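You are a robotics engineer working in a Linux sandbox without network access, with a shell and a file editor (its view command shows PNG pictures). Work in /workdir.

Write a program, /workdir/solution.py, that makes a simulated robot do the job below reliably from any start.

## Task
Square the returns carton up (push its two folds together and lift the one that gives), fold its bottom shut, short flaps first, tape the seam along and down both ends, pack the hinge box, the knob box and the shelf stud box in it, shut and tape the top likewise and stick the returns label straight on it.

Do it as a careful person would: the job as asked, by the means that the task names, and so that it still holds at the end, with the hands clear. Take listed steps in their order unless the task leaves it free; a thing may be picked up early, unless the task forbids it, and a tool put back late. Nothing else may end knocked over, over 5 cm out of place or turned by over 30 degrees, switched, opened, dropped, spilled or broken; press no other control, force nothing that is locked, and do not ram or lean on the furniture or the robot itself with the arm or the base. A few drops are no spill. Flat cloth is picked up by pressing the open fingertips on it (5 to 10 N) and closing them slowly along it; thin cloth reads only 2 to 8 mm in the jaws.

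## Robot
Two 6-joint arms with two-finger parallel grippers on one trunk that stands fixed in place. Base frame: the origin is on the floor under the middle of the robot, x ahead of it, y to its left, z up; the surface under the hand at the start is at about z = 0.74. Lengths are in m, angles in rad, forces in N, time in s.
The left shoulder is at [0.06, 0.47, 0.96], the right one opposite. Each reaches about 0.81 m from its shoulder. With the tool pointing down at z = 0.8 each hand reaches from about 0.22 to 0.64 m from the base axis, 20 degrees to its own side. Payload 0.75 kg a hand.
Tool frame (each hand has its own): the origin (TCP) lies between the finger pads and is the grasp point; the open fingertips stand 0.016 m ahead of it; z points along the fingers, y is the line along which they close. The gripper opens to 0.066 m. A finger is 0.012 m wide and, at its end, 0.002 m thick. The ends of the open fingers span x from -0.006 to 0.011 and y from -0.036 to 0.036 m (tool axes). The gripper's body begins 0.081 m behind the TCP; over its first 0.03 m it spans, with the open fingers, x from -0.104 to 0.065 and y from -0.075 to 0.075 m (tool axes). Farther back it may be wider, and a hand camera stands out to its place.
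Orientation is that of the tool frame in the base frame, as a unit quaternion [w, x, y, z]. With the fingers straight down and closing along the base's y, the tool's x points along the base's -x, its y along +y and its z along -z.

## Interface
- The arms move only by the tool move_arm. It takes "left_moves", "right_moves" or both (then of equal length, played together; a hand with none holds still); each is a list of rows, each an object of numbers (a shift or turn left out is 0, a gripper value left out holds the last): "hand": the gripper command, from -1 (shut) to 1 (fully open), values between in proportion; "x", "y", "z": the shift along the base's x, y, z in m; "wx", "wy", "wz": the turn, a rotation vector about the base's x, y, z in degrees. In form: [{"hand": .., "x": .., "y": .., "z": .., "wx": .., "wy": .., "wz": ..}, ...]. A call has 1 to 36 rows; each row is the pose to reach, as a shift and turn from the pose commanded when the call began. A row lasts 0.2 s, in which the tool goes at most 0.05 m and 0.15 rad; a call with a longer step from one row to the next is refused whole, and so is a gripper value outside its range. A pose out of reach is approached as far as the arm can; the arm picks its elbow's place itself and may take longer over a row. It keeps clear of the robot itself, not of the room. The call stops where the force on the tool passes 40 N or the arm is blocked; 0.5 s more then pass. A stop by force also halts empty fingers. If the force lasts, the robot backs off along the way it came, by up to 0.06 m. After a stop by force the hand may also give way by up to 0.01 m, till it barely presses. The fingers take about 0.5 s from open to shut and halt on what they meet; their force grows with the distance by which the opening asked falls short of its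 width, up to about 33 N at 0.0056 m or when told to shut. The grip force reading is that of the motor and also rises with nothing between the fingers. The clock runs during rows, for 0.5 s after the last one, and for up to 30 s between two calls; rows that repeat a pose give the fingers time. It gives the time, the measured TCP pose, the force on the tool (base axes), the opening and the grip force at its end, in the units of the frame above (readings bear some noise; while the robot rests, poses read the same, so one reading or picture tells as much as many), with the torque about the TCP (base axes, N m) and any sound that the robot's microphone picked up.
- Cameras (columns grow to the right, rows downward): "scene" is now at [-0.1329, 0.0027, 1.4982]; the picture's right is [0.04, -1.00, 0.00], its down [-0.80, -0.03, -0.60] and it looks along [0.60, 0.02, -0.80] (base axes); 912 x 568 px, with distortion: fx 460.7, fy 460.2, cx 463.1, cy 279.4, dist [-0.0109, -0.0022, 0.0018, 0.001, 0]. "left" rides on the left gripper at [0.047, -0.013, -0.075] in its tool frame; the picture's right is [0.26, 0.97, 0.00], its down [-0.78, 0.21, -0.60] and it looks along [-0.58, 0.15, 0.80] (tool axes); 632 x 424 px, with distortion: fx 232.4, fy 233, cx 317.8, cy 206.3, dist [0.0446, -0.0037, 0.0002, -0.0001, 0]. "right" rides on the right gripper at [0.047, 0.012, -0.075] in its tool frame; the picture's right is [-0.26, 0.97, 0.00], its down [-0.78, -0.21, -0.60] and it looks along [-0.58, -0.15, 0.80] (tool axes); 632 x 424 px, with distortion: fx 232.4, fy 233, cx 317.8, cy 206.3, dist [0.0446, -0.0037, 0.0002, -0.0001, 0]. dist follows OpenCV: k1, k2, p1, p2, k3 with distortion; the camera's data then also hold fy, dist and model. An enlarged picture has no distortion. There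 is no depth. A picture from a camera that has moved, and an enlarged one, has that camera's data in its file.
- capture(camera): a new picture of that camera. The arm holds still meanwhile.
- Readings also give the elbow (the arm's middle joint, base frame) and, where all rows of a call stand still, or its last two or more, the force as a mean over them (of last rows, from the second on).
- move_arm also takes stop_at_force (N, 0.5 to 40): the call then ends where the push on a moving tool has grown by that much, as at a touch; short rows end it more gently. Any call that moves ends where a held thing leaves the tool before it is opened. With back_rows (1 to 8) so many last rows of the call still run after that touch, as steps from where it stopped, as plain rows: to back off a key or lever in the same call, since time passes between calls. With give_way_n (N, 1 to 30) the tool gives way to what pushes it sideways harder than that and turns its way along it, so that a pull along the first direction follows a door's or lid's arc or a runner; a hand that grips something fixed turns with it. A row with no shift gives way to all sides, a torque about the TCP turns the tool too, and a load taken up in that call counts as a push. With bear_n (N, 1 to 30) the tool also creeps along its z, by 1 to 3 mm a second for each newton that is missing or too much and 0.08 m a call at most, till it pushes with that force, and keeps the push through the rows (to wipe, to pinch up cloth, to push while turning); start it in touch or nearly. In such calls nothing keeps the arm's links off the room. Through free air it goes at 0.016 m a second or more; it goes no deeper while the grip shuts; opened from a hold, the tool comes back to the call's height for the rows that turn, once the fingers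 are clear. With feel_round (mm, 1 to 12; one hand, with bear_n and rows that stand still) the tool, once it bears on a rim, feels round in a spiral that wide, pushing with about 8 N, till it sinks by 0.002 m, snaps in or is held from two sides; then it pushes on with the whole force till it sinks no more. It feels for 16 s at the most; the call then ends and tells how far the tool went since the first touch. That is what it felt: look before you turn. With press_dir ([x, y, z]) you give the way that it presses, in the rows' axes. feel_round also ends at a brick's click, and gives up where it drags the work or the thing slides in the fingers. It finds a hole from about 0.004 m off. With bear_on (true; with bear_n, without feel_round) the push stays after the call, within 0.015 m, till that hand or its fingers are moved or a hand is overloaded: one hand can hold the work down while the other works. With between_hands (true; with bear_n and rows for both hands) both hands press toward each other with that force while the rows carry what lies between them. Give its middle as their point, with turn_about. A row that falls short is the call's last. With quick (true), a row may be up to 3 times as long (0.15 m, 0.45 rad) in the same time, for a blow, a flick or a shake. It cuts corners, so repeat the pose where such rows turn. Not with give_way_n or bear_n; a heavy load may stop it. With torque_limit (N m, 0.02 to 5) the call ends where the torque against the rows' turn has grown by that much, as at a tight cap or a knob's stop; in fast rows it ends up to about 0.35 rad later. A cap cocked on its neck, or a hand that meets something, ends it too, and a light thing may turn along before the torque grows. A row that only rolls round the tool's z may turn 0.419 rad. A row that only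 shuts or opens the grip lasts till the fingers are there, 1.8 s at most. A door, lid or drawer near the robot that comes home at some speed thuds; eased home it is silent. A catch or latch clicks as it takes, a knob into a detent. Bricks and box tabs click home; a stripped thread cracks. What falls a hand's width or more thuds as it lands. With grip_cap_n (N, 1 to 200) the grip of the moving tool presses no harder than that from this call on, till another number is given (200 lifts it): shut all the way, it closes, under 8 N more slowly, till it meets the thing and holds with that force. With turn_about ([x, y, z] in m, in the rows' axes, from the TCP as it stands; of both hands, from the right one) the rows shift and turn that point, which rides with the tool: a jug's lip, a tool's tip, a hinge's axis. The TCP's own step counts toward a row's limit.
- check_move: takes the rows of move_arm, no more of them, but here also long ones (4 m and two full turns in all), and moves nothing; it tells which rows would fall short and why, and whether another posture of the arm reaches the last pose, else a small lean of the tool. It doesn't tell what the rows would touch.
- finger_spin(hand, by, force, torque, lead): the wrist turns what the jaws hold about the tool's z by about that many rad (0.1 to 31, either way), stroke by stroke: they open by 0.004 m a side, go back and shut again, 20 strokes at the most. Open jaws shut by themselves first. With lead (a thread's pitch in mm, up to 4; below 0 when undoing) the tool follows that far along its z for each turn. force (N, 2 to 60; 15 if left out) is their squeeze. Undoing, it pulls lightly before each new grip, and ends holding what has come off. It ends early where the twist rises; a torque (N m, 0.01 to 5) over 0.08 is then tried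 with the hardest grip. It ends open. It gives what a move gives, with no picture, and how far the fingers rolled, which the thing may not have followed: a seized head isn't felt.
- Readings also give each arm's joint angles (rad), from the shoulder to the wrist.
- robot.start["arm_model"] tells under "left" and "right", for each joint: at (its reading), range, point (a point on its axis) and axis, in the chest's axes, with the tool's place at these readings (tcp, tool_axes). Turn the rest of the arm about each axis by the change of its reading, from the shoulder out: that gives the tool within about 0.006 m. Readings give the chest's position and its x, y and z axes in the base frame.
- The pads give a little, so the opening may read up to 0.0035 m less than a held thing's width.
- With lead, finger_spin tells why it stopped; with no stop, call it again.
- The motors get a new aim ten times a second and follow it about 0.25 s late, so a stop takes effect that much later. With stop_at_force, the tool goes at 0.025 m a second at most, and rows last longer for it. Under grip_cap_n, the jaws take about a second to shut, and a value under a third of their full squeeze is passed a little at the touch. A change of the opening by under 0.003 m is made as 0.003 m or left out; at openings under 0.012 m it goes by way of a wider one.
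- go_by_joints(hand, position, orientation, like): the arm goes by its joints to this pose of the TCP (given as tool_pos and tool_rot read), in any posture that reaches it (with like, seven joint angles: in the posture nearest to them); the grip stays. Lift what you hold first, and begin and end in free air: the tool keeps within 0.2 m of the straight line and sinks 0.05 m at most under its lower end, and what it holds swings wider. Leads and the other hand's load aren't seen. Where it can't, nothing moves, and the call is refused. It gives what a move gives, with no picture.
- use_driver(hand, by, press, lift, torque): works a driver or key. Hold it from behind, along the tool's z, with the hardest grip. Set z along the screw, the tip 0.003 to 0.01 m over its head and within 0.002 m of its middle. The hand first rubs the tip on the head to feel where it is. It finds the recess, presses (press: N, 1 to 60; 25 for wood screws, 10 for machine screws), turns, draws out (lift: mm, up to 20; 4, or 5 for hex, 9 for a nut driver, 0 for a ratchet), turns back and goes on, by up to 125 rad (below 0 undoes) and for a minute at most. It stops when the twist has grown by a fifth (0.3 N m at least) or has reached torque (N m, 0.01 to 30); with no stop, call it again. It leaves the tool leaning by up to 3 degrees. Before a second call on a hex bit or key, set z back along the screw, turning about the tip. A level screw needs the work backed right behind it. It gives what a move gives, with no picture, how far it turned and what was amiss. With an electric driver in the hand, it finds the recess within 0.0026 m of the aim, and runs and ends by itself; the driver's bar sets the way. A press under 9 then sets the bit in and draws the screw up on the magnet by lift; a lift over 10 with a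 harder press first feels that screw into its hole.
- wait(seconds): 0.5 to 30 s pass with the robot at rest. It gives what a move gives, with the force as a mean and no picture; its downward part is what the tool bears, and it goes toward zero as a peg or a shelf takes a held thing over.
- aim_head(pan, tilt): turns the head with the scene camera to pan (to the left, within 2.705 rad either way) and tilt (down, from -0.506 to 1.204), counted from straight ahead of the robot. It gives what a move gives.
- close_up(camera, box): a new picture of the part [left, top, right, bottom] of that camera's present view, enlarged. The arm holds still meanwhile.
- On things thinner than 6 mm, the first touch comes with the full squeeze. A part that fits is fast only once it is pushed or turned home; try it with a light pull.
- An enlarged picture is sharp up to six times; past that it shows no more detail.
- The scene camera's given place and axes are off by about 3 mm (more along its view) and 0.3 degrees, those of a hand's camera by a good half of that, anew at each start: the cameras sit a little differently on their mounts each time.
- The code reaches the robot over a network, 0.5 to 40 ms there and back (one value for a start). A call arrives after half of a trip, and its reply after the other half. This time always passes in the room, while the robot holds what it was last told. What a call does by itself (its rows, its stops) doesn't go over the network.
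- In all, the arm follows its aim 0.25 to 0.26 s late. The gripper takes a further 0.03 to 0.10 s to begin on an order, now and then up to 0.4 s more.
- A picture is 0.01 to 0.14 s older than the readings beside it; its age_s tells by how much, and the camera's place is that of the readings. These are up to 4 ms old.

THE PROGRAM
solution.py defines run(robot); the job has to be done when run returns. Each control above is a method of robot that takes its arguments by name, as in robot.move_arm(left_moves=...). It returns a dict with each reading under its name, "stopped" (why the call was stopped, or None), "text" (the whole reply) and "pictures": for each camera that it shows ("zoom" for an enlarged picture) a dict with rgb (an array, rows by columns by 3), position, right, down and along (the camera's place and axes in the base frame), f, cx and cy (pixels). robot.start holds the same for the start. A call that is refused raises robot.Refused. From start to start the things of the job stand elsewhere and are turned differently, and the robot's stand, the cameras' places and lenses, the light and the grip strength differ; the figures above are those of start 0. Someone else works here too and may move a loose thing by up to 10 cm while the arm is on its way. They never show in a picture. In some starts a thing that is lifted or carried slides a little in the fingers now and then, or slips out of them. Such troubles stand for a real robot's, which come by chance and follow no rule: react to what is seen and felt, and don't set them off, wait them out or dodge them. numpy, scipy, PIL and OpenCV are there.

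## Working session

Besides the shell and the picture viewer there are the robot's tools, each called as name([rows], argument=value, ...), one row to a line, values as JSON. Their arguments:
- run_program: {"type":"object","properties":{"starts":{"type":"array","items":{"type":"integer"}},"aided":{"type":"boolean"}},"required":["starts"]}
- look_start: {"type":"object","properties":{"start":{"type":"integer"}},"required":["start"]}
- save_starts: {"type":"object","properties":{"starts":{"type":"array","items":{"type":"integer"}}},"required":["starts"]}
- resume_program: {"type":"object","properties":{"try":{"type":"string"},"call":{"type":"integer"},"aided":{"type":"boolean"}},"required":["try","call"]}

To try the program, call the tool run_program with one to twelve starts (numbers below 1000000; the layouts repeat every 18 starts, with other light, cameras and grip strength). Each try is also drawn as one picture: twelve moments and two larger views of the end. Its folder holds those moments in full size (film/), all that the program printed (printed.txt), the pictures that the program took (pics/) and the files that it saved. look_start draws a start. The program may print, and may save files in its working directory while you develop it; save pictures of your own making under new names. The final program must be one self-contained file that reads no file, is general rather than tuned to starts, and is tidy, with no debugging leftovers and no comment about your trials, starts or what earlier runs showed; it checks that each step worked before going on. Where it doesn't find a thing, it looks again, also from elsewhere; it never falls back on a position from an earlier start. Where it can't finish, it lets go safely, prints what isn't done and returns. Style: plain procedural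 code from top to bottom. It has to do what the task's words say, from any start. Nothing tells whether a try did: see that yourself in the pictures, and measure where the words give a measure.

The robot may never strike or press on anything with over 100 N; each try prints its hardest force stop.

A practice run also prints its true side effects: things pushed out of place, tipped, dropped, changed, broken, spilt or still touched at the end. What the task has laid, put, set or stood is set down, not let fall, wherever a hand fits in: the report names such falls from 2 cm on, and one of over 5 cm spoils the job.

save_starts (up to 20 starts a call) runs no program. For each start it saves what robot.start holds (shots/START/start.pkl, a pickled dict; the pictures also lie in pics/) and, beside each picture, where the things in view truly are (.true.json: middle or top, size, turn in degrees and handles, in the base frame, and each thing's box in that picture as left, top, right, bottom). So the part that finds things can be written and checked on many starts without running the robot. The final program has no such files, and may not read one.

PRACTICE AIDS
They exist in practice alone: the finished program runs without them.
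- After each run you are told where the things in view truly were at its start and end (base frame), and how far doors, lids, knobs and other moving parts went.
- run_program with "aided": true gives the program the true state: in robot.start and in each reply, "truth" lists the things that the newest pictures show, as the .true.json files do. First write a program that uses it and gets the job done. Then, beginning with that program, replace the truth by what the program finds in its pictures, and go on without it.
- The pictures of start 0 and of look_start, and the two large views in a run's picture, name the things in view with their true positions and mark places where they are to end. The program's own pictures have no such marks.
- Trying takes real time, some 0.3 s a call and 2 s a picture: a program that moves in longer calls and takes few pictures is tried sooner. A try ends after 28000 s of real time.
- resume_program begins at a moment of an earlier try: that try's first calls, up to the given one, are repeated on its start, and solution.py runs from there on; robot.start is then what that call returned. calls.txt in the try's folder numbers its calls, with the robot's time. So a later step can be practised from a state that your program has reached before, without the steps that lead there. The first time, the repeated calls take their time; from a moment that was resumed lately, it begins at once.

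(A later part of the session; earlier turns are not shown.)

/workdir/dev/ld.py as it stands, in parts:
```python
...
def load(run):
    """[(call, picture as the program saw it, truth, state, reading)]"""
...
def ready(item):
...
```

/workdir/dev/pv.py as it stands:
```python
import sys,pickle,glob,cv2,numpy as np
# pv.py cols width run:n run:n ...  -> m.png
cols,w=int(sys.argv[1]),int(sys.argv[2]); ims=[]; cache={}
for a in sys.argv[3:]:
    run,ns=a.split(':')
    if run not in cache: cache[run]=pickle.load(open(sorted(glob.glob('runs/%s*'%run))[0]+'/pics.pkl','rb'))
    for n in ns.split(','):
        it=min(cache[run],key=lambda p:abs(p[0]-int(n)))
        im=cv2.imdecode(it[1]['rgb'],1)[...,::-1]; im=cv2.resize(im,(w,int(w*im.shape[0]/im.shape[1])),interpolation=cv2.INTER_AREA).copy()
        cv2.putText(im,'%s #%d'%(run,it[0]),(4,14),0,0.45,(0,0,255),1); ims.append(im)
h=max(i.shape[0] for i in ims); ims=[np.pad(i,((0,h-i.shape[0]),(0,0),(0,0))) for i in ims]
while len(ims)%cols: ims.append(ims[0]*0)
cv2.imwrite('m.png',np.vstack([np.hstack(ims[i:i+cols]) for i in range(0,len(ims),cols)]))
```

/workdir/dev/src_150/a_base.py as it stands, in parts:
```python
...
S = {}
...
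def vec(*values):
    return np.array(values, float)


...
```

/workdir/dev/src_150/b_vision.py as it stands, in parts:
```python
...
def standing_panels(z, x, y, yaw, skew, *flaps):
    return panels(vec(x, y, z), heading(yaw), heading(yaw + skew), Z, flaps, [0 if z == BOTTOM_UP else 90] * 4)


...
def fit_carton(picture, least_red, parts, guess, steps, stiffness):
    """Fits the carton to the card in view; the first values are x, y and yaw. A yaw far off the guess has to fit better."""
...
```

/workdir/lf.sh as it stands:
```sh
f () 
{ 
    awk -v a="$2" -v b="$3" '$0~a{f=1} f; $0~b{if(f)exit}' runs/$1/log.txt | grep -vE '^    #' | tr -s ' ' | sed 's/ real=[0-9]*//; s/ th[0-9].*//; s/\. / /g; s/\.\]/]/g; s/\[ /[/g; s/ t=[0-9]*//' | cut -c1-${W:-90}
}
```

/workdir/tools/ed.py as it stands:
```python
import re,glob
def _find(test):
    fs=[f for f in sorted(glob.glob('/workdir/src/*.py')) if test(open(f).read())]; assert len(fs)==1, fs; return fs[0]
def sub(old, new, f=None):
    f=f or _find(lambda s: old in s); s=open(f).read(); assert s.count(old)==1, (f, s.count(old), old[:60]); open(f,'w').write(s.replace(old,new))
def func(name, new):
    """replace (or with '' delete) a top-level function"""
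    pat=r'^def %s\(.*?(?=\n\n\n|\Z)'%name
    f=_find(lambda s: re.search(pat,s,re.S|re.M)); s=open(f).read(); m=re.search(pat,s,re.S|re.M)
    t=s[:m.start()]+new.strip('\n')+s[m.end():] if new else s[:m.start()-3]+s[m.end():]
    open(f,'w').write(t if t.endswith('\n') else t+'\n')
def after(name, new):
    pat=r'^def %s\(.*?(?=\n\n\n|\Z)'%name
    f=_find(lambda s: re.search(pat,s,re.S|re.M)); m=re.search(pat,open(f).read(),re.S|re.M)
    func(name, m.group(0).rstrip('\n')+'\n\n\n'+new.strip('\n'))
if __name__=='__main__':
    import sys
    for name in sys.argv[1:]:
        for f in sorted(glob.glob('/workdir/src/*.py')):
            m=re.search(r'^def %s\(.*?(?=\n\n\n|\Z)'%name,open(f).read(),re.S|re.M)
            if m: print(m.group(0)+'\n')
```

```bash
cd /workdir && python3 dev/pv.py 3 500 150_start43:1206,1217,1218 2>&1 | tail -3; python3 tools/ed.py look_close look find_gun lying_gun gun_parts; grep -n "gun \[" runs/150_start43/log.txt | head -40
```

```text
def look_close(point, size):
    """An enlarged view from the head of a region that is about size high."""
    view = S['scene view']
    height, width = view['rgb'].shape[:2]
    half = min(view['f'] * size / 2 / ((point - view['position']) @ view['along']), height / 2 - 1)
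    half = vec(half * width / height, half)
    centre = np.clip(project(view, point), half, vec(width, height) - half)
    reply = call('close_up', camera='scene', box=np.r_[centre - half, centre + half].astype(int).tolist())
    picture = true_view(reply['pictures']['zoom'], 'scene')
    picture.update(rgb=cv2.resize(picture['rgb'], None, fx=0.5, fy=0.5, interpolation=cv2.INTER_AREA),
                   f=picture['f'] / 2, cx=picture['cx'] / 2 - 0.25, cy=picture['cy'] / 2 - 0.25)
    return sort_colours(picture, S['scene wood'])

def look(camera='scene'):
    """A picture with its colours sorted. A camera's first one has to show the table, to learn the wood's colour."""
    S[camera + ' view'] = picture = true_view(call('capture', camera=camera)['pictures'][camera], camera)
    if camera + ' wood' not in S:
        middle, half = (vec(0.47, -0.11, 0), (0.13, 0.49)) if camera == 'scene' else (measured(camera)[0], (0.15, 0.15))
        grid = np.stack(np.meshgrid(*[np.arange(-h, h, 0.005) for h in half], 0), -1)[:, :, 0]
        S[camera + ' wood'] = wood_colour(picture, at_height(middle, TABLE) + grid)
    return sort_colours(picture, S[camera + ' wood'])

def find_gun(picture):
    """The lying tape gun as (x, y, yaw, face), from its blue handle and its hub or, where the plate hides that, its tape."""
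    parts, spots = gun_parts(), {}
    for colour in ('blue', 'orange'):
        found = [(mask, on_level(picture, middle_of(mask), TABLE + 0.04))
                 for mask in patches(morph(picture[colour], cv2.MORPH_OPEN, 3), 8)]
        spots[colour] = [(mask, spot) for mask, spot in found if on_table(spot + X * 0.05)][:4]
    for face, colour, head, lift, hidden in ((1, 'blue', 'hub', 0.054, False), (-1, 'orange', 'tape', 0.025, ~picture['wood'])):
        def placed(part, lift):
            return lambda x, y, yaw: [vec(x, y, TABLE + lift) + parts[part] @ lying_gun(x, y, yaw, face)[1].T]

        best = 0.66 + 0.04 * face, None
        for (mask, front), (handle, back) in ((a, b) for a in spots[colour] for b in spots['blue']):
            if 0.08 < np.linalg.norm(front - back) < 0.2:
                yaws = bearing(front - back) - face * vec(11.5, 0, -10)
                values, match = fit(picture, [(hull(mask), hidden, placed(head, lift)),
                                              (hull(handle), picture['dark'], placed('handle', 0.025 + 0.004 * face))],
                                    [(*(back + heading(yaw + 11 * face) * 0.093)[:2], yaw) for yaw in yaws], (0.005, 0.005, 3))
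                best = max(best, (match, (*values, face)), key=lambda found: found[0])
        if best[1]:
            return best[1]

def lying_gun(x, y, yaw, face):
    """Middle and axes of the gun on the table; face is 1 with the roll to the left of the handle, else -1."""
    return vec(x, y, TABLE + GUN_HALF), turn(Z, yaw) @ np.diag([1, face, face])

def gun_parts():
    roll = drum(ROLL, 0.054, 0.05)
    return {'roll': roll, 'roller': drum(ROLLER, 0.012, 2 * GUN_HALF), 'tape': np.vstack([roll, drum(ROLLER, 0.012, 0.05)]),
            'hub': drum(ROLL, 0.037, 0), 'handle': cuboid(vec(-0.0915, -0.0175, 0), np.eye(3), vec(0.123, 0.018, 0.034))}

2:   gun [ 0.574 -0.603] -8 err [3. 3.] -0.1 1
10:   gun [ 0.577 -0.609] -8 err [ 6. -3.] -0.3 1
90:   gun [ 0.578 -0.609] -8 no truth 1
191:   gun [ 0.578 -0.606] -6 no truth 1
213:   gun [ 0.579 -0.606] -6 no truth 1
298:   gun [ 0.578 -0.605] -6 no truth 1
336:   gun [ 0.578 -0.605] -7 no truth 1
391:   gun [ 0.583 -0.613] -4 no truth 1
464:   gun [ 0.586 -0.615] 17 no truth -1
469:   gun [ 0.582 -0.613] -4 no truth 1
561:   gun [ 0.614 -0.613] -4 no truth 1
562:   gun [ 0.614 -0.613] -4 no truth 1
568:   gun [ 0.573 -0.607] -4 no truth 1
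590:   gun [ 0.581 -0.626] 8 no truth -1
595:   gun [ 0.573 -0.606] -4 no truth 1
674:   gun [ 0.567 -0.597] 5 no truth 1
```

View /workdir/m.png

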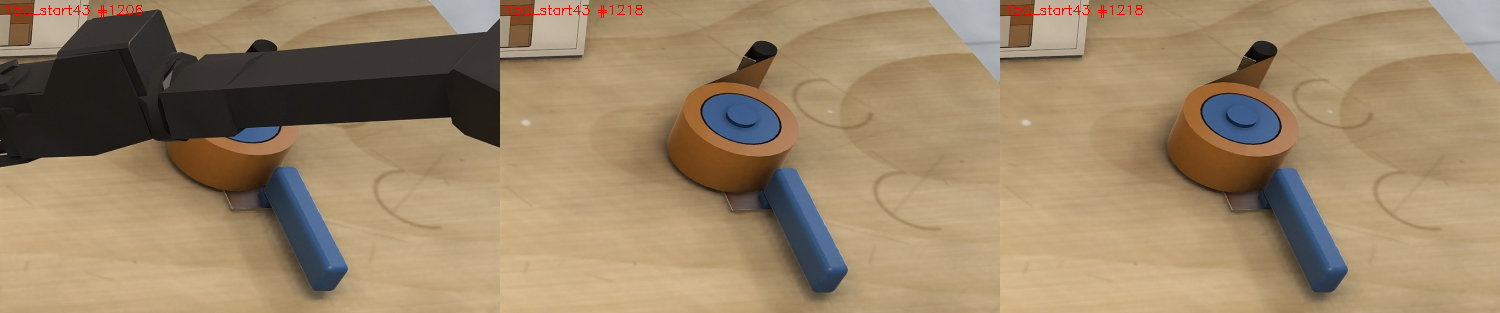

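```bash
cd /workdir && . ./lf.sh; grep -n "MARK\|choose to_pack\|choose to_tape\|choose to_shut" runs/150_start48/log.txt | cut -c1-110 | tail -32; W=120 f 150_start48 'MARK 1034' 'MARK 1114'; python3 dev/pl3.py 12 9 2>&1 | tail -30
```

```text
56:MARK 272 drag_flat t=286 real=397 O[ 0.473 -0.263  0.746] y-86.0 t[ 1.   0.1 -0. ] th2.0 
59:MARK 297 drag_flat t=309 real=429 O[ 0.471 -0.253  0.746] y-79.6 t[ 1.   0.2 -0. ] th2.0 
63:MARK 346 push_folds t=374 real=527 O[ 0.462 -0.201  0.796] y-77.9 t[ 1.   0.2 -0. ] th44.6 
67:MARK 358 stand_up t=400 real=558 O[ 0.383 -0.149  0.866] y-82.0 t[-0. -0. -1.] th35.2 
72:MARK 373 make_square t=440 real=617  
75:MARK 381 lay_short_flaps t=458 real=636 O[ 0.397 -0.012  0.866] y-89.0 t[-0. -0. -1.] th90.4 lb=62 rb=63 
79:MARK 382 arrange t=458 real=637 O[ 0.397 -0.012  0.866] y-89.0 t[-0. -0. -1.] th90.4 lb=62 rb=63 
82:MARK 390 sink_short_flaps t=490 real=678 O[ 0.394 -0.013  0.866] y-89.0 t[-0. -0. -1.] th90.1 lb=92 rb=92 
85:   choose to_shut [ 0.42 -0.1 ] -10 25
89:MARK 405 arrange t=508 real=700 O[ 0.422 -0.096  0.866] y-14.0 t[-0. -0. -1.] th87.4 lb=92 rb=92 
97:MARK 459 fold_long t=561 real=775 O[ 0.422 -0.078  0.866] y-12.0 t[-0. -0. -1.] th88.0 bb=78 bt=8 fb=89 lb=
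102:MARK 471 take_gun t=581 real=805 w88.0 bb=78 bt=7 fb=89 lb=92 rb=92 
191:MARK 576 put_gun_back t=681 real=982 w88.0 bb=90 fb=90 lb=92 rb=92 
196:   choose to_tape [ 0.43 -0.08] -20 27
209:MARK 638 arrange t=745 real=1064 O[ 0.431 -0.077  0.866] y159.0 t[-0. -0. -1.] th87.4 bb=90 fb=90 lb=92 rb
216:MARK 661 take_gun t=771 real=1100 w87.4 bb=90 fb=90 lb=92 rb=92 
299:MARK 762 put_gun_back t=868 real=1277 w87.4 bb=90 fb=90 lb=92 rb=92 
304:   choose to_tape [ 0.44 -0.09] -20 28
317:MARK 824 arrange t=933 real=1357 O[ 0.441 -0.088  0.866] y-21.0 t[-0. -0. -1.] th87.5 bb=90 fb=90 lb=91 rb
320:MARK 827 tape_seam t=937 real=1362  
324:   choose to_pack [ 0.37 -0.06] 0 5
331:MARK 845 arrange t=955 real=1386 O[ 0.431 -0.116  0.866] y1.0 t[-0. -0. -1.] th87.4 bb=90 fb=90 lb=91 rb=9
335:MARK 856 turn_over t=980 real=1421 O[ 0.384 -0.057  0.792] y-179.0 t[-0. -0.  1.] th87.4 bb=90 fb=90 rb=90
338:MARK 863 spread_flaps t=990 real=1434 O[ 0.38  -0.056  0.792] y-179.0 t[-0. -0.  1.] th87.4 bb=90 bt=-59 f
350:MARK 932 pack_box t=1066 real=1510 O[ 0.335 -0.057  0.792] y-179.0 t[-0. -0.  1.] th87.4 bb=90 bt=-59 fb=9
357:MARK 965 pack_box t=1099 real=1555 O[ 0.316 -0.056  0.792] y-179.0 t[-0. -0.  1.] th87.4 bb=90 bt=-59 fb=9
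371:MARK 1034 pack_box t=1177 real=1647 O[ 0.295 -0.054  0.792] y178.0 t[-0. -0.  1.] th87.4 bb=90 bt=-59 fb=9
376:MARK 1060 fold_short t=1224 real=1725 O[ 0.294 -0.056  0.792] y175.0 t[-0. -0.  1.] th87.4 bb=90 bt=-59 fb
384:MARK 1114 fold_long t=1277 real=1815 O[ 0.293 -0.042  0.793] y173.0 t[-0. -0.  1.] th87.4 bb=90 bt=76 fb=9
394:MARK 1139 take_gun t=1318 real=1891 O[ 0.294 -0.042  0.794] y174.9 t[-0.1 -0.   1. ] th87.5 bb=90 bt=81 fb
493:MARK 1249 put_gun_back t=1419 real=2102 O[ 0.288 -0.033  0.792] y177.0 t[-0. -0.  1.] th87.4 bb=90 bt=89 f
498:   choose to_tape [ 0.39 -0.07] -20 25
MARK 1034 pack_box O[0.295 -0.054 0.792] y178.0 t[-0 -0 1]
 inside h[9 -17 23] 1 t0 k[14 -9 61] 2 t0 s[-51 -8 21] 3 t0
 carton #1035 [0.295 -0.055] -0.1 [-52 -50 -3 1] m0.87 err [-0 -1] 1.9
 carton #1038 [0.295 -0.057] -0.3 [] m0.87 err [-0 -3] 1.7
 SHORT #1056 left hand out of reach, approached as far as the arm can: row 1 (row 1: the arm would meet the robot's body
MARK 1060 fold_short O[0.294 -0.056 0.792] y175.0 t[-0 -0 1]
 carton #1061 [0.291 -0.056] -5.5 [-62 -53 91 91] m0.94 err [-3 -0] -0.5
 carton #1063 [0.291 -0.056] -5.5 [] m0.81 err [-3 -0] -0.5
 carton #1076 [0.292 -0.058] -4.4 [9 8 88 90] m0.95 err [-4 -3] 0.6
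 carton #1091 [0.293 -0.062] -3.8 [8 27 88 94] m0.96 err [-3 -3] 0.2
 carton #1105 [0.29 -0.059] -3.8 [80 26 81 82] m0.93 err [-5 -2] -0.8
 carton #1113 [0.292 -0.045] -6.3 [] m0.88 err [-1 -2] 0.7
 raised flap False
MARK 1114 fold_long O[0.293 -0.042 0.793] y173.0 t[-0 -0 1]
12 sq 47,-26,-80:28 st 41,-18,-90:26 sh 41, -2,-90:25 tO 41,-10,0: 7 B 43,-10,-10:27 tB 40, -8,0:-0 P 38, -5,0: 4 tU 40, -9,0: 6 T 40, -9,-20:30 L 42,-15,-20:28 3.3s
 9 sq 36,-29,-100: 8 st 34,-22,-90:25 sh 35, -7,-90:14 tO 37, -8,0:-10 B 36,-10,-30:12 tB 36,-11,0:11 P 34, -5,10: 6 tU 36,-13,0: 4 T 34,-11,-30: 6 L 38,-11,-30: 7 3.5s
```

```bash
cd /workdir && . ./lf.sh; W=130 f 150_start48 'MARK 863' 'MARK 1034'; W=130 f 150_start45 'MARK.*spread_flaps' 'Stopped'; for r in runs/150_start*; do echo $r; grep "MARK.*\(spread_flaps\|pack_box\)" $r/log.txt | sed 's/.*O\[/[/' | cut -c1-32 | tr '\n' ' '; echo; done
```

```text
MARK 863 spread_flaps O[0.38 -0.056 0.792] y-179.0 t[-0 -0 1]
 shelf stud box #864 [0.376 0.237] -58 err [2 0] 0.6
 took shelf stud box [0 16 0] #877 l[0.37 0.233 0.808] lag[7 -6 4] F[-1 1 -3] o42 r[0.381 -0.216 0.935] lag[4 -2 9] F[1 1 -2] o66
 box-tip [19 2 22] 9
 carton #878 [0.38 -0.056] 2.4 [-63 -44 5 0] m0.92 err [-1 0] 1.4
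 STOP #879 stopped in row 1 (left hand): the held thing left the tool; the commanded pose is now the measured one
Trying again, because the shelf stud box has slipped
 shelf stud box #902 [0.369 0.238] -63 err [2 -0] -0.9
 took shelf stud box [0 16 0] #914 l[0.36 0.233 0.807] lag[6 -2 8] F[-1 0 -3] o41 r[0.285 -0.622 1.032] lag[-4 -3 -2] F[2 -2 0] o6
 box-tip [12 2 -4] 2
 carton #915 [0.354 -0.058] 2.1 [12 1 -3 -21] m0.92 err [-25 -2] 1.1
 box inside shelf stud box 0.28
MARK 932 pack_box O[0.335 -0.057 0.792] y-179.0 t[-0 -0 1]
 inside s[-46 -6 21] 0 t0
 hinge box #933 [0.508 0.235] -45 err [12 2] 15.8
 took hinge box [0 16 0] #946 l[0.489 0.231 0.8 ] lag[8 -2 18] F[-1 0 -4] o51 r[0.285 -0.622 1.032] lag[-4 -3 -2] F[3 -1 1] o66
 box-tip [5 2 -9] 1
 carton #947 [0.31 -0.06] 2.9 [12 0 -11 -21] m0.93 err [-25 -2] 1.9
 box inside hinge box 0.37
MARK 965 pack_box O[0.316 -0.056 0.792] y-179.0 t[-0 -0 1]
 inside h[9 -18 23] 0 t0 s[-50 -7 21] 2 t0
 knob box #966 [0.449 0.338] 29 err [3 -0] -1.0
 took knob box [0 16 0] #979 l[0.444 0.346 0.805] lag[5 -1 11] F[0 0 -4] o44 r[0.285 -0.622 1.032] lag[-4 -3 -2] F[2 -1 0] o66
 box-tip [9 -1 -8] 2
 carton #980 [0.286 -0.06 ] 2.5 [12 -0 -0 -28] m0.92 err [-30 -4] 1.5
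 STOP #981 stopped in row 10 (left hand): the held thing left the tool; the commanded pose is now the measured one
Trying again, because the knob box has slipped
 MOVED #997 shelf stud box [-18 4 3] -2 hand 0.16
 knob box #1002 [0.389 0.233] -38 err [2 -1] -1.5
 took knob box [0 16 0] #1014 l[0.384 0.233 0.806] lag[6 -5 9] F[0 0 -3] o44 r[0.284 -0.625 1.029] lag[-3 0 1] F[3 -1 1] o66
 box-tip [9 2 -8] 2
 carton #1015 [0.299 -0.056] -0.7 [-169 3 11 5] m0.92 err [4 -1] 1.3
 box inside knob box 0.92
MARK 1034 pack_box O[0.295 -0.054 0.792] y178.0 t[-0 -0 1]
MARK 1088 spread_flaps O[0.349 -0.051 0.792] y-172.0 t[-0 -0 1]
 shelf stud box #1089 [0.415 0.397] 5 err [2 3] 0.8
 took shelf stud box [0 16 0] #1102 l[0.409 0.395 0.803] lag[0 -6 4] F[0 0 -3] o41 r[0.368 -0.206 0.934] lag[1 4 12] F[-1 0 -2] o6
 box-tip [8 -0 -8] 2
 carton #1103 [0.35 -0.048] 9.0 [-58 -60 2 3] m0.97 err [1 3] 1.0
 box inside shelf stud box 0.34
MARK 1123 pack_box O[0.348 -0.048 0.792] y-171.0 t[-0 -0 1]
 inside s[-49 -5 21] 1 t0
 hinge box #1124 [0.275 0.303] 11 err [1 3] 1.7
 took hinge box [180 16 0] #1136 l[0.253 0.3 0.812] lag[-1 -6 2] F[0 0 -4] o51 r[0.369 -0.206 0.934] lag[1 4 11] F[0 0 -2] o66
 box-tip [18 -1 -10] 1
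 carton #1137 [0.348 -0.047] 9.0 [-53 -62 0 2] m0.97 err [1 1] -0.0
 box inside hinge box 0.33
MARK 1155 pack_box O[0.349 -0.049 0.792] y-171.0 t[-0 -0 1]
 inside h[19 4 25] 1 t5 s[-49 -5 21] 1 t0
 knob box #1156 [0.539 0.349] 80 err [3 1] 0.2
 took knob box [0 16 0] #1171 l[0.526 0.36 0.802] lag[3 -5 16] F[0 0 -4] o44 r[0.368 -0.206 0.934] lag[1 4 12] F[1 1 -2] o66
 box-tip [12 -3 -8] 2
 carton #1172 [0.349 -0.048] 8.9 [-53 -62 -3 2] m0.95 err [1 1] -0.1
Trying again, because the knob box has landed on something
 knob box #1197 [0.559 0.373] 17 err [24 13] 27.4
Trying again, because the knob box is not under the hand
 knob box #1211 [0.557 0.375] 17 err [24 12] -59.6
 MOVED #1216 knob box [-20 7 0] -2 hand 0.04
 MOVED #1220 knob box [-13 26 2] -51 hand 0.04
Stopped, because the fingers have missed the knob box Not done: packing the boxes, folding its top shut, taping its top, labelling
runs/150_start27
[ 0.348 -0.049  0.792] y-171.0 t [ 0.348 -0.05   0.792] y-171.0 t [ 0.347 -0.049  0.792] y-170.0 t [ 0.347 -0.049  0.792] y-170.0 t 
runs/150_start39

runs/150_start41
[0.443 0.006 0.792] y171.0 t[-0. [0.443 0.006 0.792] y171.0 t[-0. [0.444 0.005 0.792] y171.0 t[-0. [0.444 0.005 0.792] y171.0 t[-0. 
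runs/150_start42
[0.434 0.015 0.792] y172.0 t[-0. [0.434 0.015 0.792] y172.0 t[-0. [0.434 0.015 0.792] y172.0 t[-0. [0.434 0.015 0.792] y172.0 t[-0. 
runs/150_start43
[0.439 0.031 0.793] y162.0 t[-0. [0.439 0.03  0.792] y162.0 t[-0. [0.44  0.029 0.792] y162.0 t[-0. [0.44  0.029 0.792] y162.0 t[-0. 
runs/150_start45
[ 0.349 -0.051  0.792] y-172.0 t [ 0.348 -0.048  0.792] y-171.0 t [ 0.349 -0.049  0.792] y-171.0 t 
runs/150_start47
[ 0.376 -0.04   0.792] y-169.0 t [ 0.375 -0.039  0.792] y-169.0 t [ 0.375 -0.039  0.792] y-169.0 t [ 0.375 -0.039  0.792] y-169.0 t 
runs/150_start48
[ 0.38  -0.056  0.792] y-179.0 t [ 0.335 -0.057  0.792] y-179.0 t [ 0.316 -0.056  0.792] y-179.0 t [ 0.295 -0.054  0.792] y178.0 t[ 
runs/150_start53
[0.436 0.013 0.793] y171.0 t[-0. [0.436 0.013 0.792] y171.0 t[-0. [0.436 0.013 0.792] y171.0 t[-0. [0.436 0.013 0.792] y171.0 t[-0. 
runs/150_start58
[0.434 0.021 0.792] y172.0 t[-0. [0.434 0.021 0.792] y172.0 t[-0. [0.434 0.02  0.792] y172.0 t[-0. [0.434 0.02  0.792] y172.0 t[-0. 
runs/150_start62
[ 0.372 -0.036  0.792] y-171.0 t [ 0.371 -0.036  0.792] y-171.0 t [ 0.37  -0.036  0.792] y-170.0 t [ 0.37  -0.036  0.792] y-170.0 t 
runs/150_start63
[ 0.36  -0.048  0.792] y-173.0 t [ 0.36  -0.048  0.792] y-173.0 t [ 0.36  -0.048  0.792] y-173.0 t [ 0.36  -0.048  0.792] y-173.0 t 
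```

```bash
cd /workdir && python3 dev/pv.py 3 520 150_start48:878,915,947 150_start45:1172,1197,1211 2>&1 | tail -3; python3 tools/ed.py find_carton fit_carton fit sort_colours standing_panels
```

```text
def find_carton(picture, parts, guess, steps, stiffness=0.0):
    """Shaded wood may be nearly as red as card, so the line between them is drawn where the carton fits best."""
    found = []
    for least_red in (0.05, 0.068, 0.086):
        if not found or found[-1][1] < 0.95:
            found.append(fit_carton(picture, least_red, parts, guess, steps, stiffness))
    return max(found, key=lambda one: one[1])


def fit_carton(picture, least_red, parts, guess, steps, stiffness):
    """Fits the carton to the card in view; the first values are x, y and yaw. A yaw far off the guess has to fit better."""
    shade = picture['card'] & (picture['redness'] < least_red)
    card = patches(morph(picture['card'] & ~shade & (draw(picture, S['drawings']) == 0), cv2.MORPH_OPEN, 3), 6)
    near = morph(draw(picture, parts(*guess)), cv2.MORPH_DILATE, 9)
    card = [mask for i, mask in enumerate(card) if i == 0 or near[mask].mean() > 0.7]
    if not card:
        return vec(*guess), 0
    card = np.any(card, axis=0)
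    shift = on_level(picture, middle_of(card), 0.83) - on_level(picture, middle_of(near), 0.83) if near.any() else 0 * X
    layers = [(card, ~(picture['wood'] | shade | picture['white'] & ~hull(card)), parts)]
    turned = lambda yaws: [(guess[0] + shift[0] * k, guess[1] + shift[1] * k, guess[2] + yaw, *guess[3:])
                           for yaw in yaws for k in (0.5, 1)]
    found = fit(picture, layers, [guess] + turned((0, -15, 15)), steps, stiffness)
    if found[1] < 0.93:
        other = fit(picture, layers, turned((-30, 30, -45, 45, -60, 60, -75, 75, 90)), steps, stiffness)
        return other if other[1] > found[1] + 0.02 else found
    return found

def fit(picture, layers, guesses, steps, stiffness=0.0):
    """Fits shapes to masks. A layer is (mask, pixels that tell nothing, parts as a function of the values).

    Gives the best values and how well shapes and masks then overlap, from 0 to 1. A value that strays by its
    step from the first guess costs its stiffness, as a share of the masks' area.
    """
    weights = [np.where(mask, 1, np.where(hidden, 0, -1)).astype(np.float32) for mask, hidden, _ in layers]
    area = max(sum(mask.sum() for mask, _, _ in layers), 1)
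    steps, first = vec(*steps), vec(*guesses[0])

    def cost(values):
        cover = 0
        for weight, (_, _, parts) in zip(weights, layers):
            canvas = draw(picture, parts(*values))
            x, y, w, h = cv2.boundingRect(canvas)
            cover += np.sum(weight[y:y + h, x:x + w] * canvas[y:y + h, x:x + w])
        return np.sum(stiffness * ((values - first) / steps) ** 2) - cover / area

    values = min((vec(*guess) for guess in guesses), key=cost)
    for scale in (1, -0.5, 0.25):
        simplex = np.vstack([values, values + np.diag(steps * scale)])
        values = minimize(cost, values, method='Nelder-Mead',
                          options=dict(initial_simplex=simplex, maxfev=40 * len(values), fatol=2e-4, xatol=1e3)).x
    drawn = [draw(picture, parts(*values)) > 0 for _, _, parts in layers]
    both = sum((shape & mask).sum() for shape, (mask, _, _) in zip(drawn, layers))
    either = sum((np.where(hidden, False, shape) | mask).sum() for shape, (mask, hidden, _) in zip(drawn, layers))
    return values, both / max(either, 1)

def sort_colours(picture, wood):
    """Adds masks of the colours, judged against the table's wood so that the light does not matter."""
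    r, g, b = np.moveaxis(log_colour(picture) - wood, -1, 0)
    red, yellow = r - g, g - b
    picture.update(
        green=(red < -0.3) & (yellow > -0.2), yellow=(yellow > 0.35) & (yellow - 2.6 * red > 0.1),
        red=(red > 0.36) & (yellow < 0.3), blue=(red < -0.3) & (yellow < -0.42),
        orange=(red > 0.17) & (yellow > 0.27) & (yellow - 2.6 * red < 0.1),
        card=(red > 0.05) & (red < 0.42) & (yellow > -0.03), wood=(np.abs(red) <= 0.05) & (np.abs(yellow) < 0.11),
        white=(yellow < -0.11) & (red > -0.3) & (g > -0.25), dark=(yellow < -0.1) & (red > -0.3) & (g < -0.55), redness=red)
    return picture

def standing_panels(z, x, y, yaw, skew, *flaps):
    return panels(vec(x, y, z), heading(yaw), heading(yaw + skew), Z, flaps, [0 if z == BOTTOM_UP else 90] * 4)
```

View /workdir/m.png

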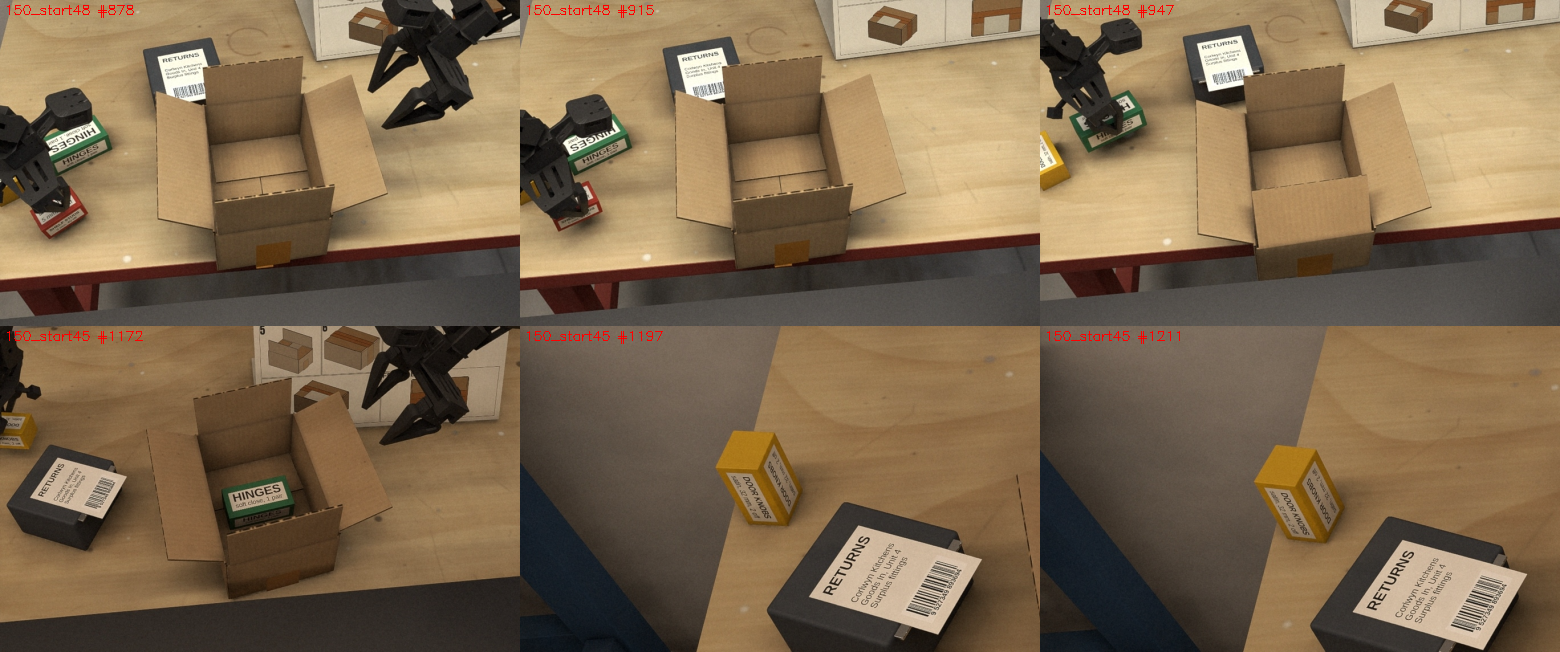

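```bash
cd /workdir && ls dev | tr '\n' ' '; cat > dev/cf1.py <<'P'
exec(open('/workdir/dev/ld.py').read())
ims=[]
for run,ns in (('150_start48',(878,915,947)),):
  its=load(run)
  for n in ns:
    it=[i for i in its if i[0]==n][0]; p=ready(it); print(it[3].keys())
    O,yaw=S['carton']; z=O[2]
    parts=lambda x, y, yaw, *flaps: standing_panels(z, x, y, yaw, 90, *flaps)
    for lr in (0.05,0.068,0.086):
        print(n,lr,fit_carton(p,lr,parts,(O[0],O[1],yaw,-62,-62,0,0),(0.01,0.01,4,10,10,10,10),vec(0, 0, 0, 1, 1, 1, 1) * 0.001))
    r=np.clip((p['redness']+0.02)/0.2*255,0,255).astype(np.uint8)
    ims.append(cv2.applyColorMap(r,cv2.COLORMAP_JET))
cv2.imwrite('m.png',np.hstack(ims))
P
python3 dev/cf1.py; python3 tools/ed.py log_colour wood_colour
```

```text
bx1.py bx2.py cc.pkl cc1.py cc2.py cc3.pkl cc3.py clib.py dr.py drawings.pkl e1.py e10.py e11.py e12.py e13.py e14.py e15.py e16.py e17.py e18.py e19.py e2.py e20.py e21.py e22.py e23.py e24.py e25.py e26.py e27.py e28.py e29.py e3.py e30.py e31.py e32.py e33.py e34.py e35.py e36.py e37.py e38.py e39.py e4.py e40.py e41.py e42.py e43.py e44.py e45.py e46.py e5.py e6.py e7.py e8.py e9.py fr1.py fr2.py g1.py g2.py g3.py g4.py g5.py g6.py glib.py gs.py gs2.py harness.py harness_old.py hc1.py hc2.py hc3.py hc4.py hc5.py hc6.py kin.py layouts.pkl lb.pkl lb1.py lb2.py ld.py lib0.py mklay.py pl1.py pl2.py pl3.py pl4.py pl5.py pl6.py pv.py rt1.py rt2.py rt3.py s1.py sg.pkl sg1.py sg2.pkl sg2.py sol105.py src_099 src_107 src_114 src_135 src_138 src_140 src_147 src_148 src_150 su1.py t.py tips.pkl vt1.py vt2.py vt3.py w1.py w2.py wallstat.py why.py ws2.py ws3.py x1.py dict_keys(['gun in hand', 'flaps', 'eye offsets', 'joint offsets', 'command', 'trim', 'scene wood', 'near edge', 'left edge', 'carton', 'left wood', 'right wood'])
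878 0.05 (array([  0.38 ,  -0.056,   2.214, -66.764, -43.824,   0.595,   1.208]), np.float64(0.9065266316579145))
878 0.068 (array([ 0.378, -0.056,  2.343, 10.37 ,  0.85 ,  2.299,  1.685]), np.float64(0.8768603357872994))
878 0.086 (array([  0.353,  -0.061,   0.48 ,  11.545,   2.162, -21.74 , -20.73 ]), np.float64(0.7098583234946871))
dict_keys(['gun in hand', 'flaps', 'eye offsets', 'joint offsets', 'command', 'trim', 'scene wood', 'near edge', 'left edge', 'carton', 'left wood', 'right wood'])
915 0.05 (array([  0.379,  -0.055,   2.058, -57.681, -25.431,  -0.676,   1.039]), np.float64(0.9000476152686294))
915 0.068 (array([ 0.374, -0.057,  2.081, 12.046,  0.926, -4.939, -1.786]), np.float64(0.9226432115471358))
915 0.086 (array([  0.369,  -0.059,   1.63 ,  12.382,   1.275, -20.121,  -4.003]), np.float64(0.7165489823770249))
dict_keys(['gun in hand', 'flaps', 'eye offsets', 'joint offsets', 'command', 'trim', 'scene wood', 'near edge', 'left edge', 'carton', 'left wood', 'right wood'])
947 0.05 (array([  0.334,  -0.058,   2.827, -51.855, -27.481,   4.649,   0.302]), np.float64(0.8905084356708367))
947 0.068 (array([  0.308,  -0.06 ,   2.543,  11.411,   0.271, -10.448, -23.43 ]), np.float64(0.9312608506944444))
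947 0.086 (array([  0.332,  -0.06 ,   1.981,  13.016,   1.815, -12.328,   0.899]), np.float64(0.7635725787899701))
def log_colour(picture):
    return np.log(cv2.GaussianBlur(picture['rgb'].astype(np.float32), (0, 0), 0.9) + 4)

def wood_colour(picture, points):
    """The middling colour of the brighter half of these points of the table."""
    seen = sample(picture, log_colour(picture), points).reshape(-1, 3)
    seen = seen[(seen[:, 0] > seen[:, 2]) & (seen.min(1) > 2)]
    if len(seen) < 50:
        raise RuntimeError('the table is not in view')
    return np.median(seen[seen.mean(1) >= np.median(seen.mean(1))], axis=0)
```

View /workdir/m.png

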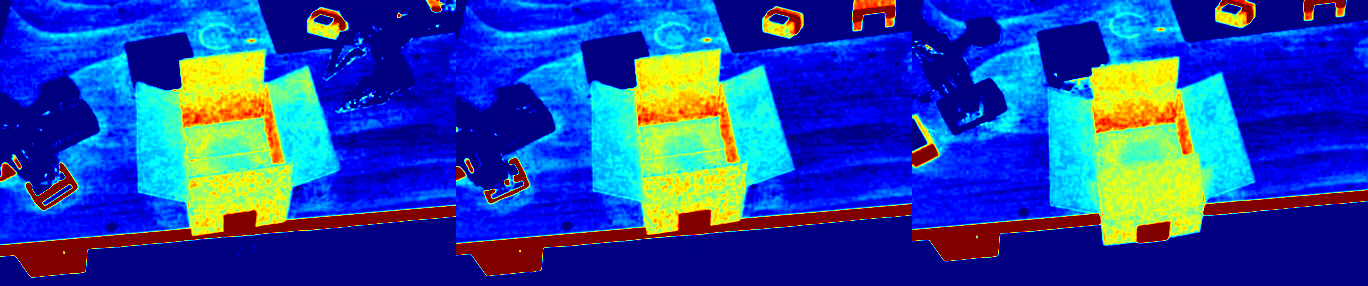

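```bash
cd /workdir && sed -n 1,200p dev/harness.py | cut -c1-200 | head -150
```

```text
# ---- development harness ----
import pickle as _pk, base64 as _b64, zlib as _zl, time as _tm, traceback as _tb
np.set_printoptions(precision=3, suppress=True, linewidth=200)
T = {}; _LOG = {}; _PICS = []; V = {'n': _BASE, 'verbose': 0, 'keep': 0}
class _Spy:
    def __init__(s, robot): s._r = robot; s.start = robot.start; s.Refused = robot.Refused
    def __getattr__(s, name):
        f = getattr(s._r, name)
        def g(**kw):
            r = f(**kw); V['n'] += 1; V['last'] = r
            if 'truth' in r:
                T.clear(); T.update({t['name']: t for t in r['truth']}); old = V.setdefault('all', {})
                for k, t in T.items():
                    if k in old and 'centre' in t and ('box' in k or 'gun' in k or 'feeder' in k or k == 'returns carton') and 'left_tool_pos' in r:
                        d = vec(*t['centre']) - old[k]['centre']; near = min(np.linalg.norm(vec(*r[h + '_tool_pos']) - old[k]['centre']) for h in HANDS)
                        if np.linalg.norm(d) > 0.012 and abs(d[2]) < 0.004 and not any(S.get('busy', {}).values()) and (k != 'returns carton' or near > 0.2) and V.get('seen', {}).get(k, 0) > V['n'] - 
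                            print('   MOVED #%d' % V['n'], k, np.round(d * 1000), '%.0f' % wrap(t['yaw'] - old[k]['yaw']), 'hand %.2f' % near)
                    V.setdefault('seen', {})[k] = V['n']
                old.update(T)
            if name in ('capture', 'close_up') and V['keep']:
                _PICS.append((V['n'], {k: (cv2.imencode('.jpg', v, [1, 97])[1] if k == 'rgb' else v) for k, v in list(r['pictures'].values())[0].items()}, dict(T), {k: v for k, v in S.items() if k in 
            if r.get('sound') and 'none' not in str(r['sound']).lower(): print('   SOUND #%d' % V['n'], r['sound'])
            if name == 'move_arm':
                if r['stopped']: print('   STOP #%d' % V['n'], r['stopped'])
                for line in r['text'].split('\n'):
                    if 'short by' in line: print('   SHORT #%d' % V['n'], line[:260])
                if V['verbose']: S['reading'] = r; V['show'] = 1
            return r
        return g
def hands(tag=''):
    r = S['reading']; s = '   %s #%d' % (tag, V['n'])
    for h in HANDS: s += ' %s%s lag%s F%s o%.0f' % (h[0], measured(h)[0], np.round(lag(h) * 1000).astype(int), np.round(r[h + '_contact_force']).astype(int), opening(h) * 1000)
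    print(s)
def true_carton():
    c = T.get('returns carton'); w = [(k, T['returns carton %s wall' % k]) for k in ('left', 'right', 'back') if 'returns carton %s wall' % k in T]
    if not c or not w: return None
    th = 180 - w[0][1]['now'] if w[0][0] == 'back' else w[0][1]['now']
    u = heading(c['yaw']); t = unit(-vec(*w[0][1]['axis'])); u = unit(u - t * (u @ t)); n = np.cross(u, t)
    return vec(*c['centre']) + 0.00175 * n + 0.075 * (cos(th) * u + sin(th) * n), bearing(u), t, th
def cs():
    c = true_carton()
    s = 'O%s y%.1f t%s th%.1f ' % (c[0], c[1], np.round(c[2], 1), c[3]) if c else ' '.join('w%.1f' % f['now'] for k, f in T.items() if 'left wall' in k) + ' '
    for k, f in sorted(T.items()):
        if 'flap' in k and abs(f['now']) > 3: s += '%s=%.0f ' % (''.join(w[0] for w in k.split()[2:4]), f['now'])
    return s
def brief():
    c = true_carton(); O, yaw = S['carton']
    return ('C%s %.0f' % (np.round((c[0] - O) @ turn(Z, yaw) * 1000).astype(int), wrap(c[1] - yaw, 180)) if c else '') + cs().split(']')[-1]
def mark(tag=''):
    d = {k: v for k, v in S.items() if k != 'robot' and not k.endswith(' view')}
    d['reading'] = {k: v for k, v in S['reading'].items() if k not in ('pictures', 'truth')}
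    if 'scene view' in S: d['scene view'] = {k: (v.shape if k == 'rgb' else v) for k, v in S['scene view'].items() if k == 'rgb' or np.size(v) < 10}
    _LOG[V['n']] = _pk.dumps(d); print('MARK %d %s t=%.0f real=%.0f %s' % (V['n'], tag, S['reading']['t'], _tm.time() - V['t0'], cs()))
def _after(name, report):
    if name not in globals(): return
    f = globals()[name]
    def g(*a, **k):
        r = f(*a, **k)
        try: report(r, *a, **k)
        except Exception as e: print('   (monitor %s: %r)' % (name, e))
        return r
    g.__name__ = name; globals()[name] = g
def _err(name, c, yaw, off=0):
    t = T.get(name)
    return '%s %.0f' % (c[:2], yaw) + (' err %s %.1f' % (np.round((c[:2] - t['centre'][:2]) * 1000), wrap(yaw - t['yaw'] - off, 180)) if t else ' no truth')
def _carton_report(r, *a, **k):
    c = true_carton(); O, yaw = S['carton']
    print('   carton #%d %s %.1f %s m%.2f' % (V['n'], O[:2], yaw, np.round(r), V.get('match', 0)), 'err %s %.1f' % (np.round((O - c[0])[:2] * 1000), wrap(yaw - c[1], 180)) if c else '', cs().split(']'
def _move_report(r, *a, **k):
    if V.pop('show', 0): hands(brief() if V['verbose'] > 1 else '')
    for h in HANDS:
        q = S['reading'][h + '_joint angles']
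        if (q[5] < -0.05) != V.get('back' + h, False): V['back' + h] = q[5] < -0.05; print('   wrist', h, 'bent back' if q[5] < -0.05 else 'usual', '#%d' % V['n'])
_after('move', _move_report)
_after('find_carton', lambda r, *a, **k: V.update(match=r[1]))
_after('see_carton', _carton_report)
_after('see_box', lambda r, name: print('   %s #%d' % (name, V['n']), _err(name, *r)))
_after('see_label', lambda r: print('   label', _err('returns label', *r, 90)))
_after('see_gun', lambda r: print('   gun', _err('blue tape gun', vec(*r[:2]), r[2]), r[3]))
_after('choose', lambda r, needs, *a: V.get('quiet') or print('   choose', needs.__qualname__.split('.')[0], r[0][:2], r[1], '%.0f' % (r[2] * 1000)))
_after('take_box', lambda r, hand, name, grasp: (hands('took %s %s' % (name, np.round(grasp, 2))), name in T and print('      box-tip', np.round(measured(hand)[1].T @ (T[name]['centre'] - measured(han
_after('find_tape', lambda r, *a: print('   tape #%d' % V['n'], ''.join('.' if any(abs(g - a) < 0.001 for g in r[0]) else '#' for a in np.linspace(-0.099, 0.099, 10)), 'near wall', r[1]))
def _gun_report(r, *a, **k):
    o, ih = gun_in_hand(); d = np.degrees(turn_between(np.diag([-1.0, 1, -1]), ih)); print('   sight #%d roller' % V['n'], np.round((roller_in_hand() - vec(-0.1955, -0.033, -0.013)) * 1000), 'turn', n
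_after('sight_gun', _gun_report)
def roller(tag=''):
    O, yaw = S['carton']; B = turn(Z, yaw); print('   %s #%d roller %s lag %s F%s o%.0f' % (tag, V['n'], np.round((roller_point() - lid(O)) @ B * 1000), np.round(lag('right') @ B * 1000), np.round(S['
def true_gun():
    from scipy.optimize import least_squares
    g = T['blue tape gun']; c = vec(*g['centre']); d = c - g['handles'][0]; R0 = measured('right')[1] @ gun_in_hand()[1]
    def f(v):
        R = Rotation.from_rotvec(v).as_matrix() @ R0
        return np.r_[(R @ vec(0.093, 0.0175, 0) - d) / 0.0007, (np.degrees(np.arccos(R[2, 2])) - g['tilt']) / 0.4, wrap(bearing(R[:, 0]) - g['yaw']) / 0.4 * np.hypot(R[0, 0], R[1, 0]), v * 8]
    R = Rotation.from_rotvec(least_squares(f, vec(.01, .01, .01)).x).as_matrix() @ R0
    return c + R @ ROLLER, R
def truly(tag=''):
    c = true_carton(); s = ''
    if c and 'blue tape gun' in T:
        B = turn(Z, wrap(c[1], 180)); P, R = true_gun(); s = 'TRUE %s t%.0f sw%.0f' % (np.round((P - lid(c[0])) @ B * 1000), np.degrees(np.arctan2(-R[2, 0], (R[:, 0] @ B)[0])), np.degrees(np.arcsin((R
    O, yaw = S['carton']; B = turn(Z, yaw)
    print('   %s #%d %s lag%s F%s M%.2f o%.1f %s' % (tag, V['n'], np.round((roller_point() - lid(O)) @ B * 1000).astype(int), np.round(lag('right') @ B * 1000).astype(int), np.round(S['reading']['righ
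_after('carry_gun', lambda r, *a, **k: V.get('roll') and truly())

_after('tape_wall', lambda r: print('   wall done'))
_after('fold_short', lambda r: V.update(packed=1))
def _label_report(r, *a):
    t = T.get('returns label'); print('   held label #%d' % V['n'], r and (r[0], round(r[1], 1)), t and (vec(*t['centre']), t['yaw'] + 90, t.get('tilt')))
_after('find_held_label', _label_report)
_after('calibrate', lambda r: print('   calibration eye', np.round(S['eye offsets'][:3] * 1000), np.round(np.degrees(S['eye offsets'][3:]), 1), *[np.round(np.degrees(S['joint offsets'][h]), 1) for h i
def _gunfind_report(r, pic):
    if pic['f'] < 300 and pic['rgb'].shape[0] == 424: print('   gun by hand', r and _err('blue tape gun', vec(*r[:2]), r[2]))
_after('find_gun', _gunfind_report)
_after('flap_raised', lambda r, *a: print('   raised flap', r, cs().split(']')[-1]))
_plan = plan_work
def plan_work(): V['quiet'] = 1; _plan(); V['quiet'] = 0
for _n in _TRACE.split(): _after(_n, lambda r, *a, _n=_n, **k: mark(_n))
def blank(): call('close_up', camera='scene', box=[0, 0, 64, 40])
def peek(size=0.4, point=None): look_close(S['carton'][0] + Z * 0.03 if point is None else point, size)
_run = run
def run(robot):
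    import sys
    spy = _Spy(robot); V['t0'] = _tm.time(); out = sys.stdout; sys.stdout = open('log.txt', 'w', buffering=1)
    try:
        if not _STATE and not _PLAN: V['keep'] = V['roll'] = 1; return _run(spy)
        if _STATE:
            r = robot.start; key = np.r_[r['left_tool_pos'], r['right_tool_pos'], r['t'] / 1000]
            V['n'], key0, state = min(_STATE, key=lambda s: np.linalg.norm(key - s[1])); V['base'] = V['n']
            if np.linalg.norm(key - key0) > 0.006: print('   REPLAY DIFFERS', np.round(key - key0, 3))
            S.update(_pk.loads(_zl.decompress(_b64.b64decode(state)))); S['robot'] = spy
            T.update({t['name']: t for t in r.get('truth', [])})
            S['scene view']['rgb'] = np.zeros(S['scene view']['rgb'], np.uint8)
        else: start_up(spy)
        exec(_PLAN, globals())
    except Exception: print(''.join(_tb.format_exc().splitlines(True)[-9:])); hands('at error'); mark('error')
    finally:
        _pk.dump(_LOG, open('states.pkl', 'wb'))
        if _PICS: _pk.dump(_PICS, open('pics.pkl', 'wb'))
        sys.stdout.close(); sys.stdout = out; lines = open('log.txt').read().split('\n')
        print('\n'.join(l[:150] for l in lines if l.startswith(('Try', 'Stop', 'The', '   STOP', '   MOVED', '   REPLAY')) or 'Error' in l)[-700:])
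        blank()
def gunpose(*a, **k):
    g = T.get('blue tape gun'); g and print('      gun', g['centre'], g['yaw'], g['tilt'])
_approach = approach
def approach(*a, **k):
    before = true_carton()
    try: return _approach(*a, **k)
    except RuntimeError:
        c = true_carton(); print('   approach #%d: truly' % V['n'], before and before[:2], '->', c and c[:2], 'seen', S['carton'], 'm%.2f' % V.get('match', 0)); raise
```

```bash
cd /workdir && python3 -c "import matplotlib; print(matplotlib.__version__)"; nproc; cat dev/cc3.py | head -40; python3 tools/ed.py panels; python3 - <<'P'
exec(open('/workdir/dev/ld.py').read())
its=load('150_start48'); it=[i for i in its if i[0]==915][0]
for k,v in it[2].items():
    if 'carton' in k: print(k,{a:b for a,b in v.items() if a in('now','centre','yaw')})
P
```

```text
2
exec(open('dev/cc1.py').read().split('def one')[0])
h=open('dev/harness.py').read(); exec(h[h.index('def true_carton'):h.index('def cs()')]); T={}
def one(run):
    global SHADE
    L=load(run); fits=logged(run); out=[]
    its=[a for a in L if a[0] in fits and 'dist' not in a[1]]
    for a in its[::(2 if 'start43' in run or 'start15' in run else 9)]:
        v=fits[a[0]]; parts,n=model(a,v); T.clear(); T.update(a[2]); c=true_carton()
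        if n not in (0,4) or a[3]['carton'][0][2]==TABLE or not c or (n==0)!=(min(a[3]['flaps'])>=90): continue
        p=ready(a); O,yaw=S['carton']; lo,sh=S['flaps']; row=[]
        for SHADE in VAR:
            w,m=(find_carton if SHADE else lambda p,*a: fit_carton(p,0.05,*a))(p,parts,(O[0],O[1],yaw)+((lo,lo,sh,sh) if n else ()),(0.01,0.01,4)+(10,)*n,vec(0,0,0,1,1,1,1)*0.001 if n else 0.0)
            row.append((m,(w[0]-c[0][0])*1000,(w[1]-c[0][1])*1000,wrap(w[2]-c[1],180)))
        out.append((run,a[0],n,row))
    return out
VAR=(0,1)
if __name__=='__main__':
    runs=[os.path.basename(r) for r in sorted(glob.glob('runs/138*')+glob.glob('runs/142*')+glob.glob('runs/147*')) if os.path.exists(r+'/pics.pkl')]
    with Pool(2) as P: D=sum(P.map(one,runs,1),[])
    pickle.dump(D,open('dev/cc3.pkl','wb'))
    for name,sel in (('43',lambda d:'start43' in d[0]),('15',lambda d:'start15' in d[0]),('rest',lambda d:'start43' not in d[0] and 'start15' not in d[0])):
        A=np.array([d[3] for d in D if sel(d)]); print(name,len(A))
        for i,v in enumerate(VAR): print('  ',v,'match',np.percentile(A[:,i,0],[0,2,10,50]),'pos',np.percentile(np.hypot(A[:,i,1],A[:,i,2]),[50,90,100]).round(1),'yaw',np.percentile(abs(A[:,i,3]),[50,90,100]).round(1))
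def panels(middle, u, e, t, flaps, far_flaps):
    """Walls and flaps of the carton: its long walls run along u, its short ones along e and its tube along t.

    The flaps at the end that t points to, and those at the other, are bent inward by these angles,
    in the order: long at -e, long at +e, short at -u, short at +u.
    """
    walls = [(-e * HALF_WIDE, u * HALF_LONG), (e * HALF_WIDE, u * HALF_LONG),
             (-u * HALF_LONG, e * HALF_WIDE), (u * HALF_LONG, e * HALF_WIDE)]
    parts = []
    for i, (out, along) in enumerate(walls):
        inward = unit(along * (out @ along) / (along @ along) - out)
        parts.append([middle + out + along * a + t * b for a in (-1, 1) for b in (-0.05, 0.05)])
        for end, angle in ((t, flaps[i]), (-t, far_flaps[i])):
            reach = (end * cos(angle) + inward * sin(angle)) * FLAP
            parts.append([middle + out + end * 0.05 + along * a + reach * b for a in (-0.97, 0.97) for b in (0, 1)])
    return np.array(parts)

returns carton {'centre': [0.384, -0.132, 0.792], 'yaw': -179.0}
returns carton inside {'yaw': -179.0}
returns carton back top flap {'centre': [0.374, 0.054, 0.863], 'now': -58.9}
returns carton back wall {'centre': [0.374, 0.021, 0.792], 'now': 92.6}
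returns carton back bottom flap {'centre': [0.375, -0.017, 0.742], 'now': 90.2}
returns carton right bottom flap {'centre': [0.305, -0.056, 0.746], 'now': 89.9}
returns carton right wall {'centre': [0.267, -0.058, 0.792], 'now': 87.4}
returns carton left bottom flap {'centre': [0.453, -0.056, 0.746], 'now': 89.9}
returns carton right top flap {'centre': [0.267, -0.058, 0.877], 'now': -1.0}
returns carton left wall {'centre': [0.491, -0.053, 0.792], 'now': 87.4}
returns carton left top flap {'centre': [0.492, -0.053, 0.877], 'now': -1.2}Traceback (most recent call last):
  File "<string>", line 1, in <module>
    import matplotlib; print(matplotlib.__version__)
    ^^^^^^^^^^^^^^^^^
ModuleNotFoundError: No module named 'matplotlib'
```

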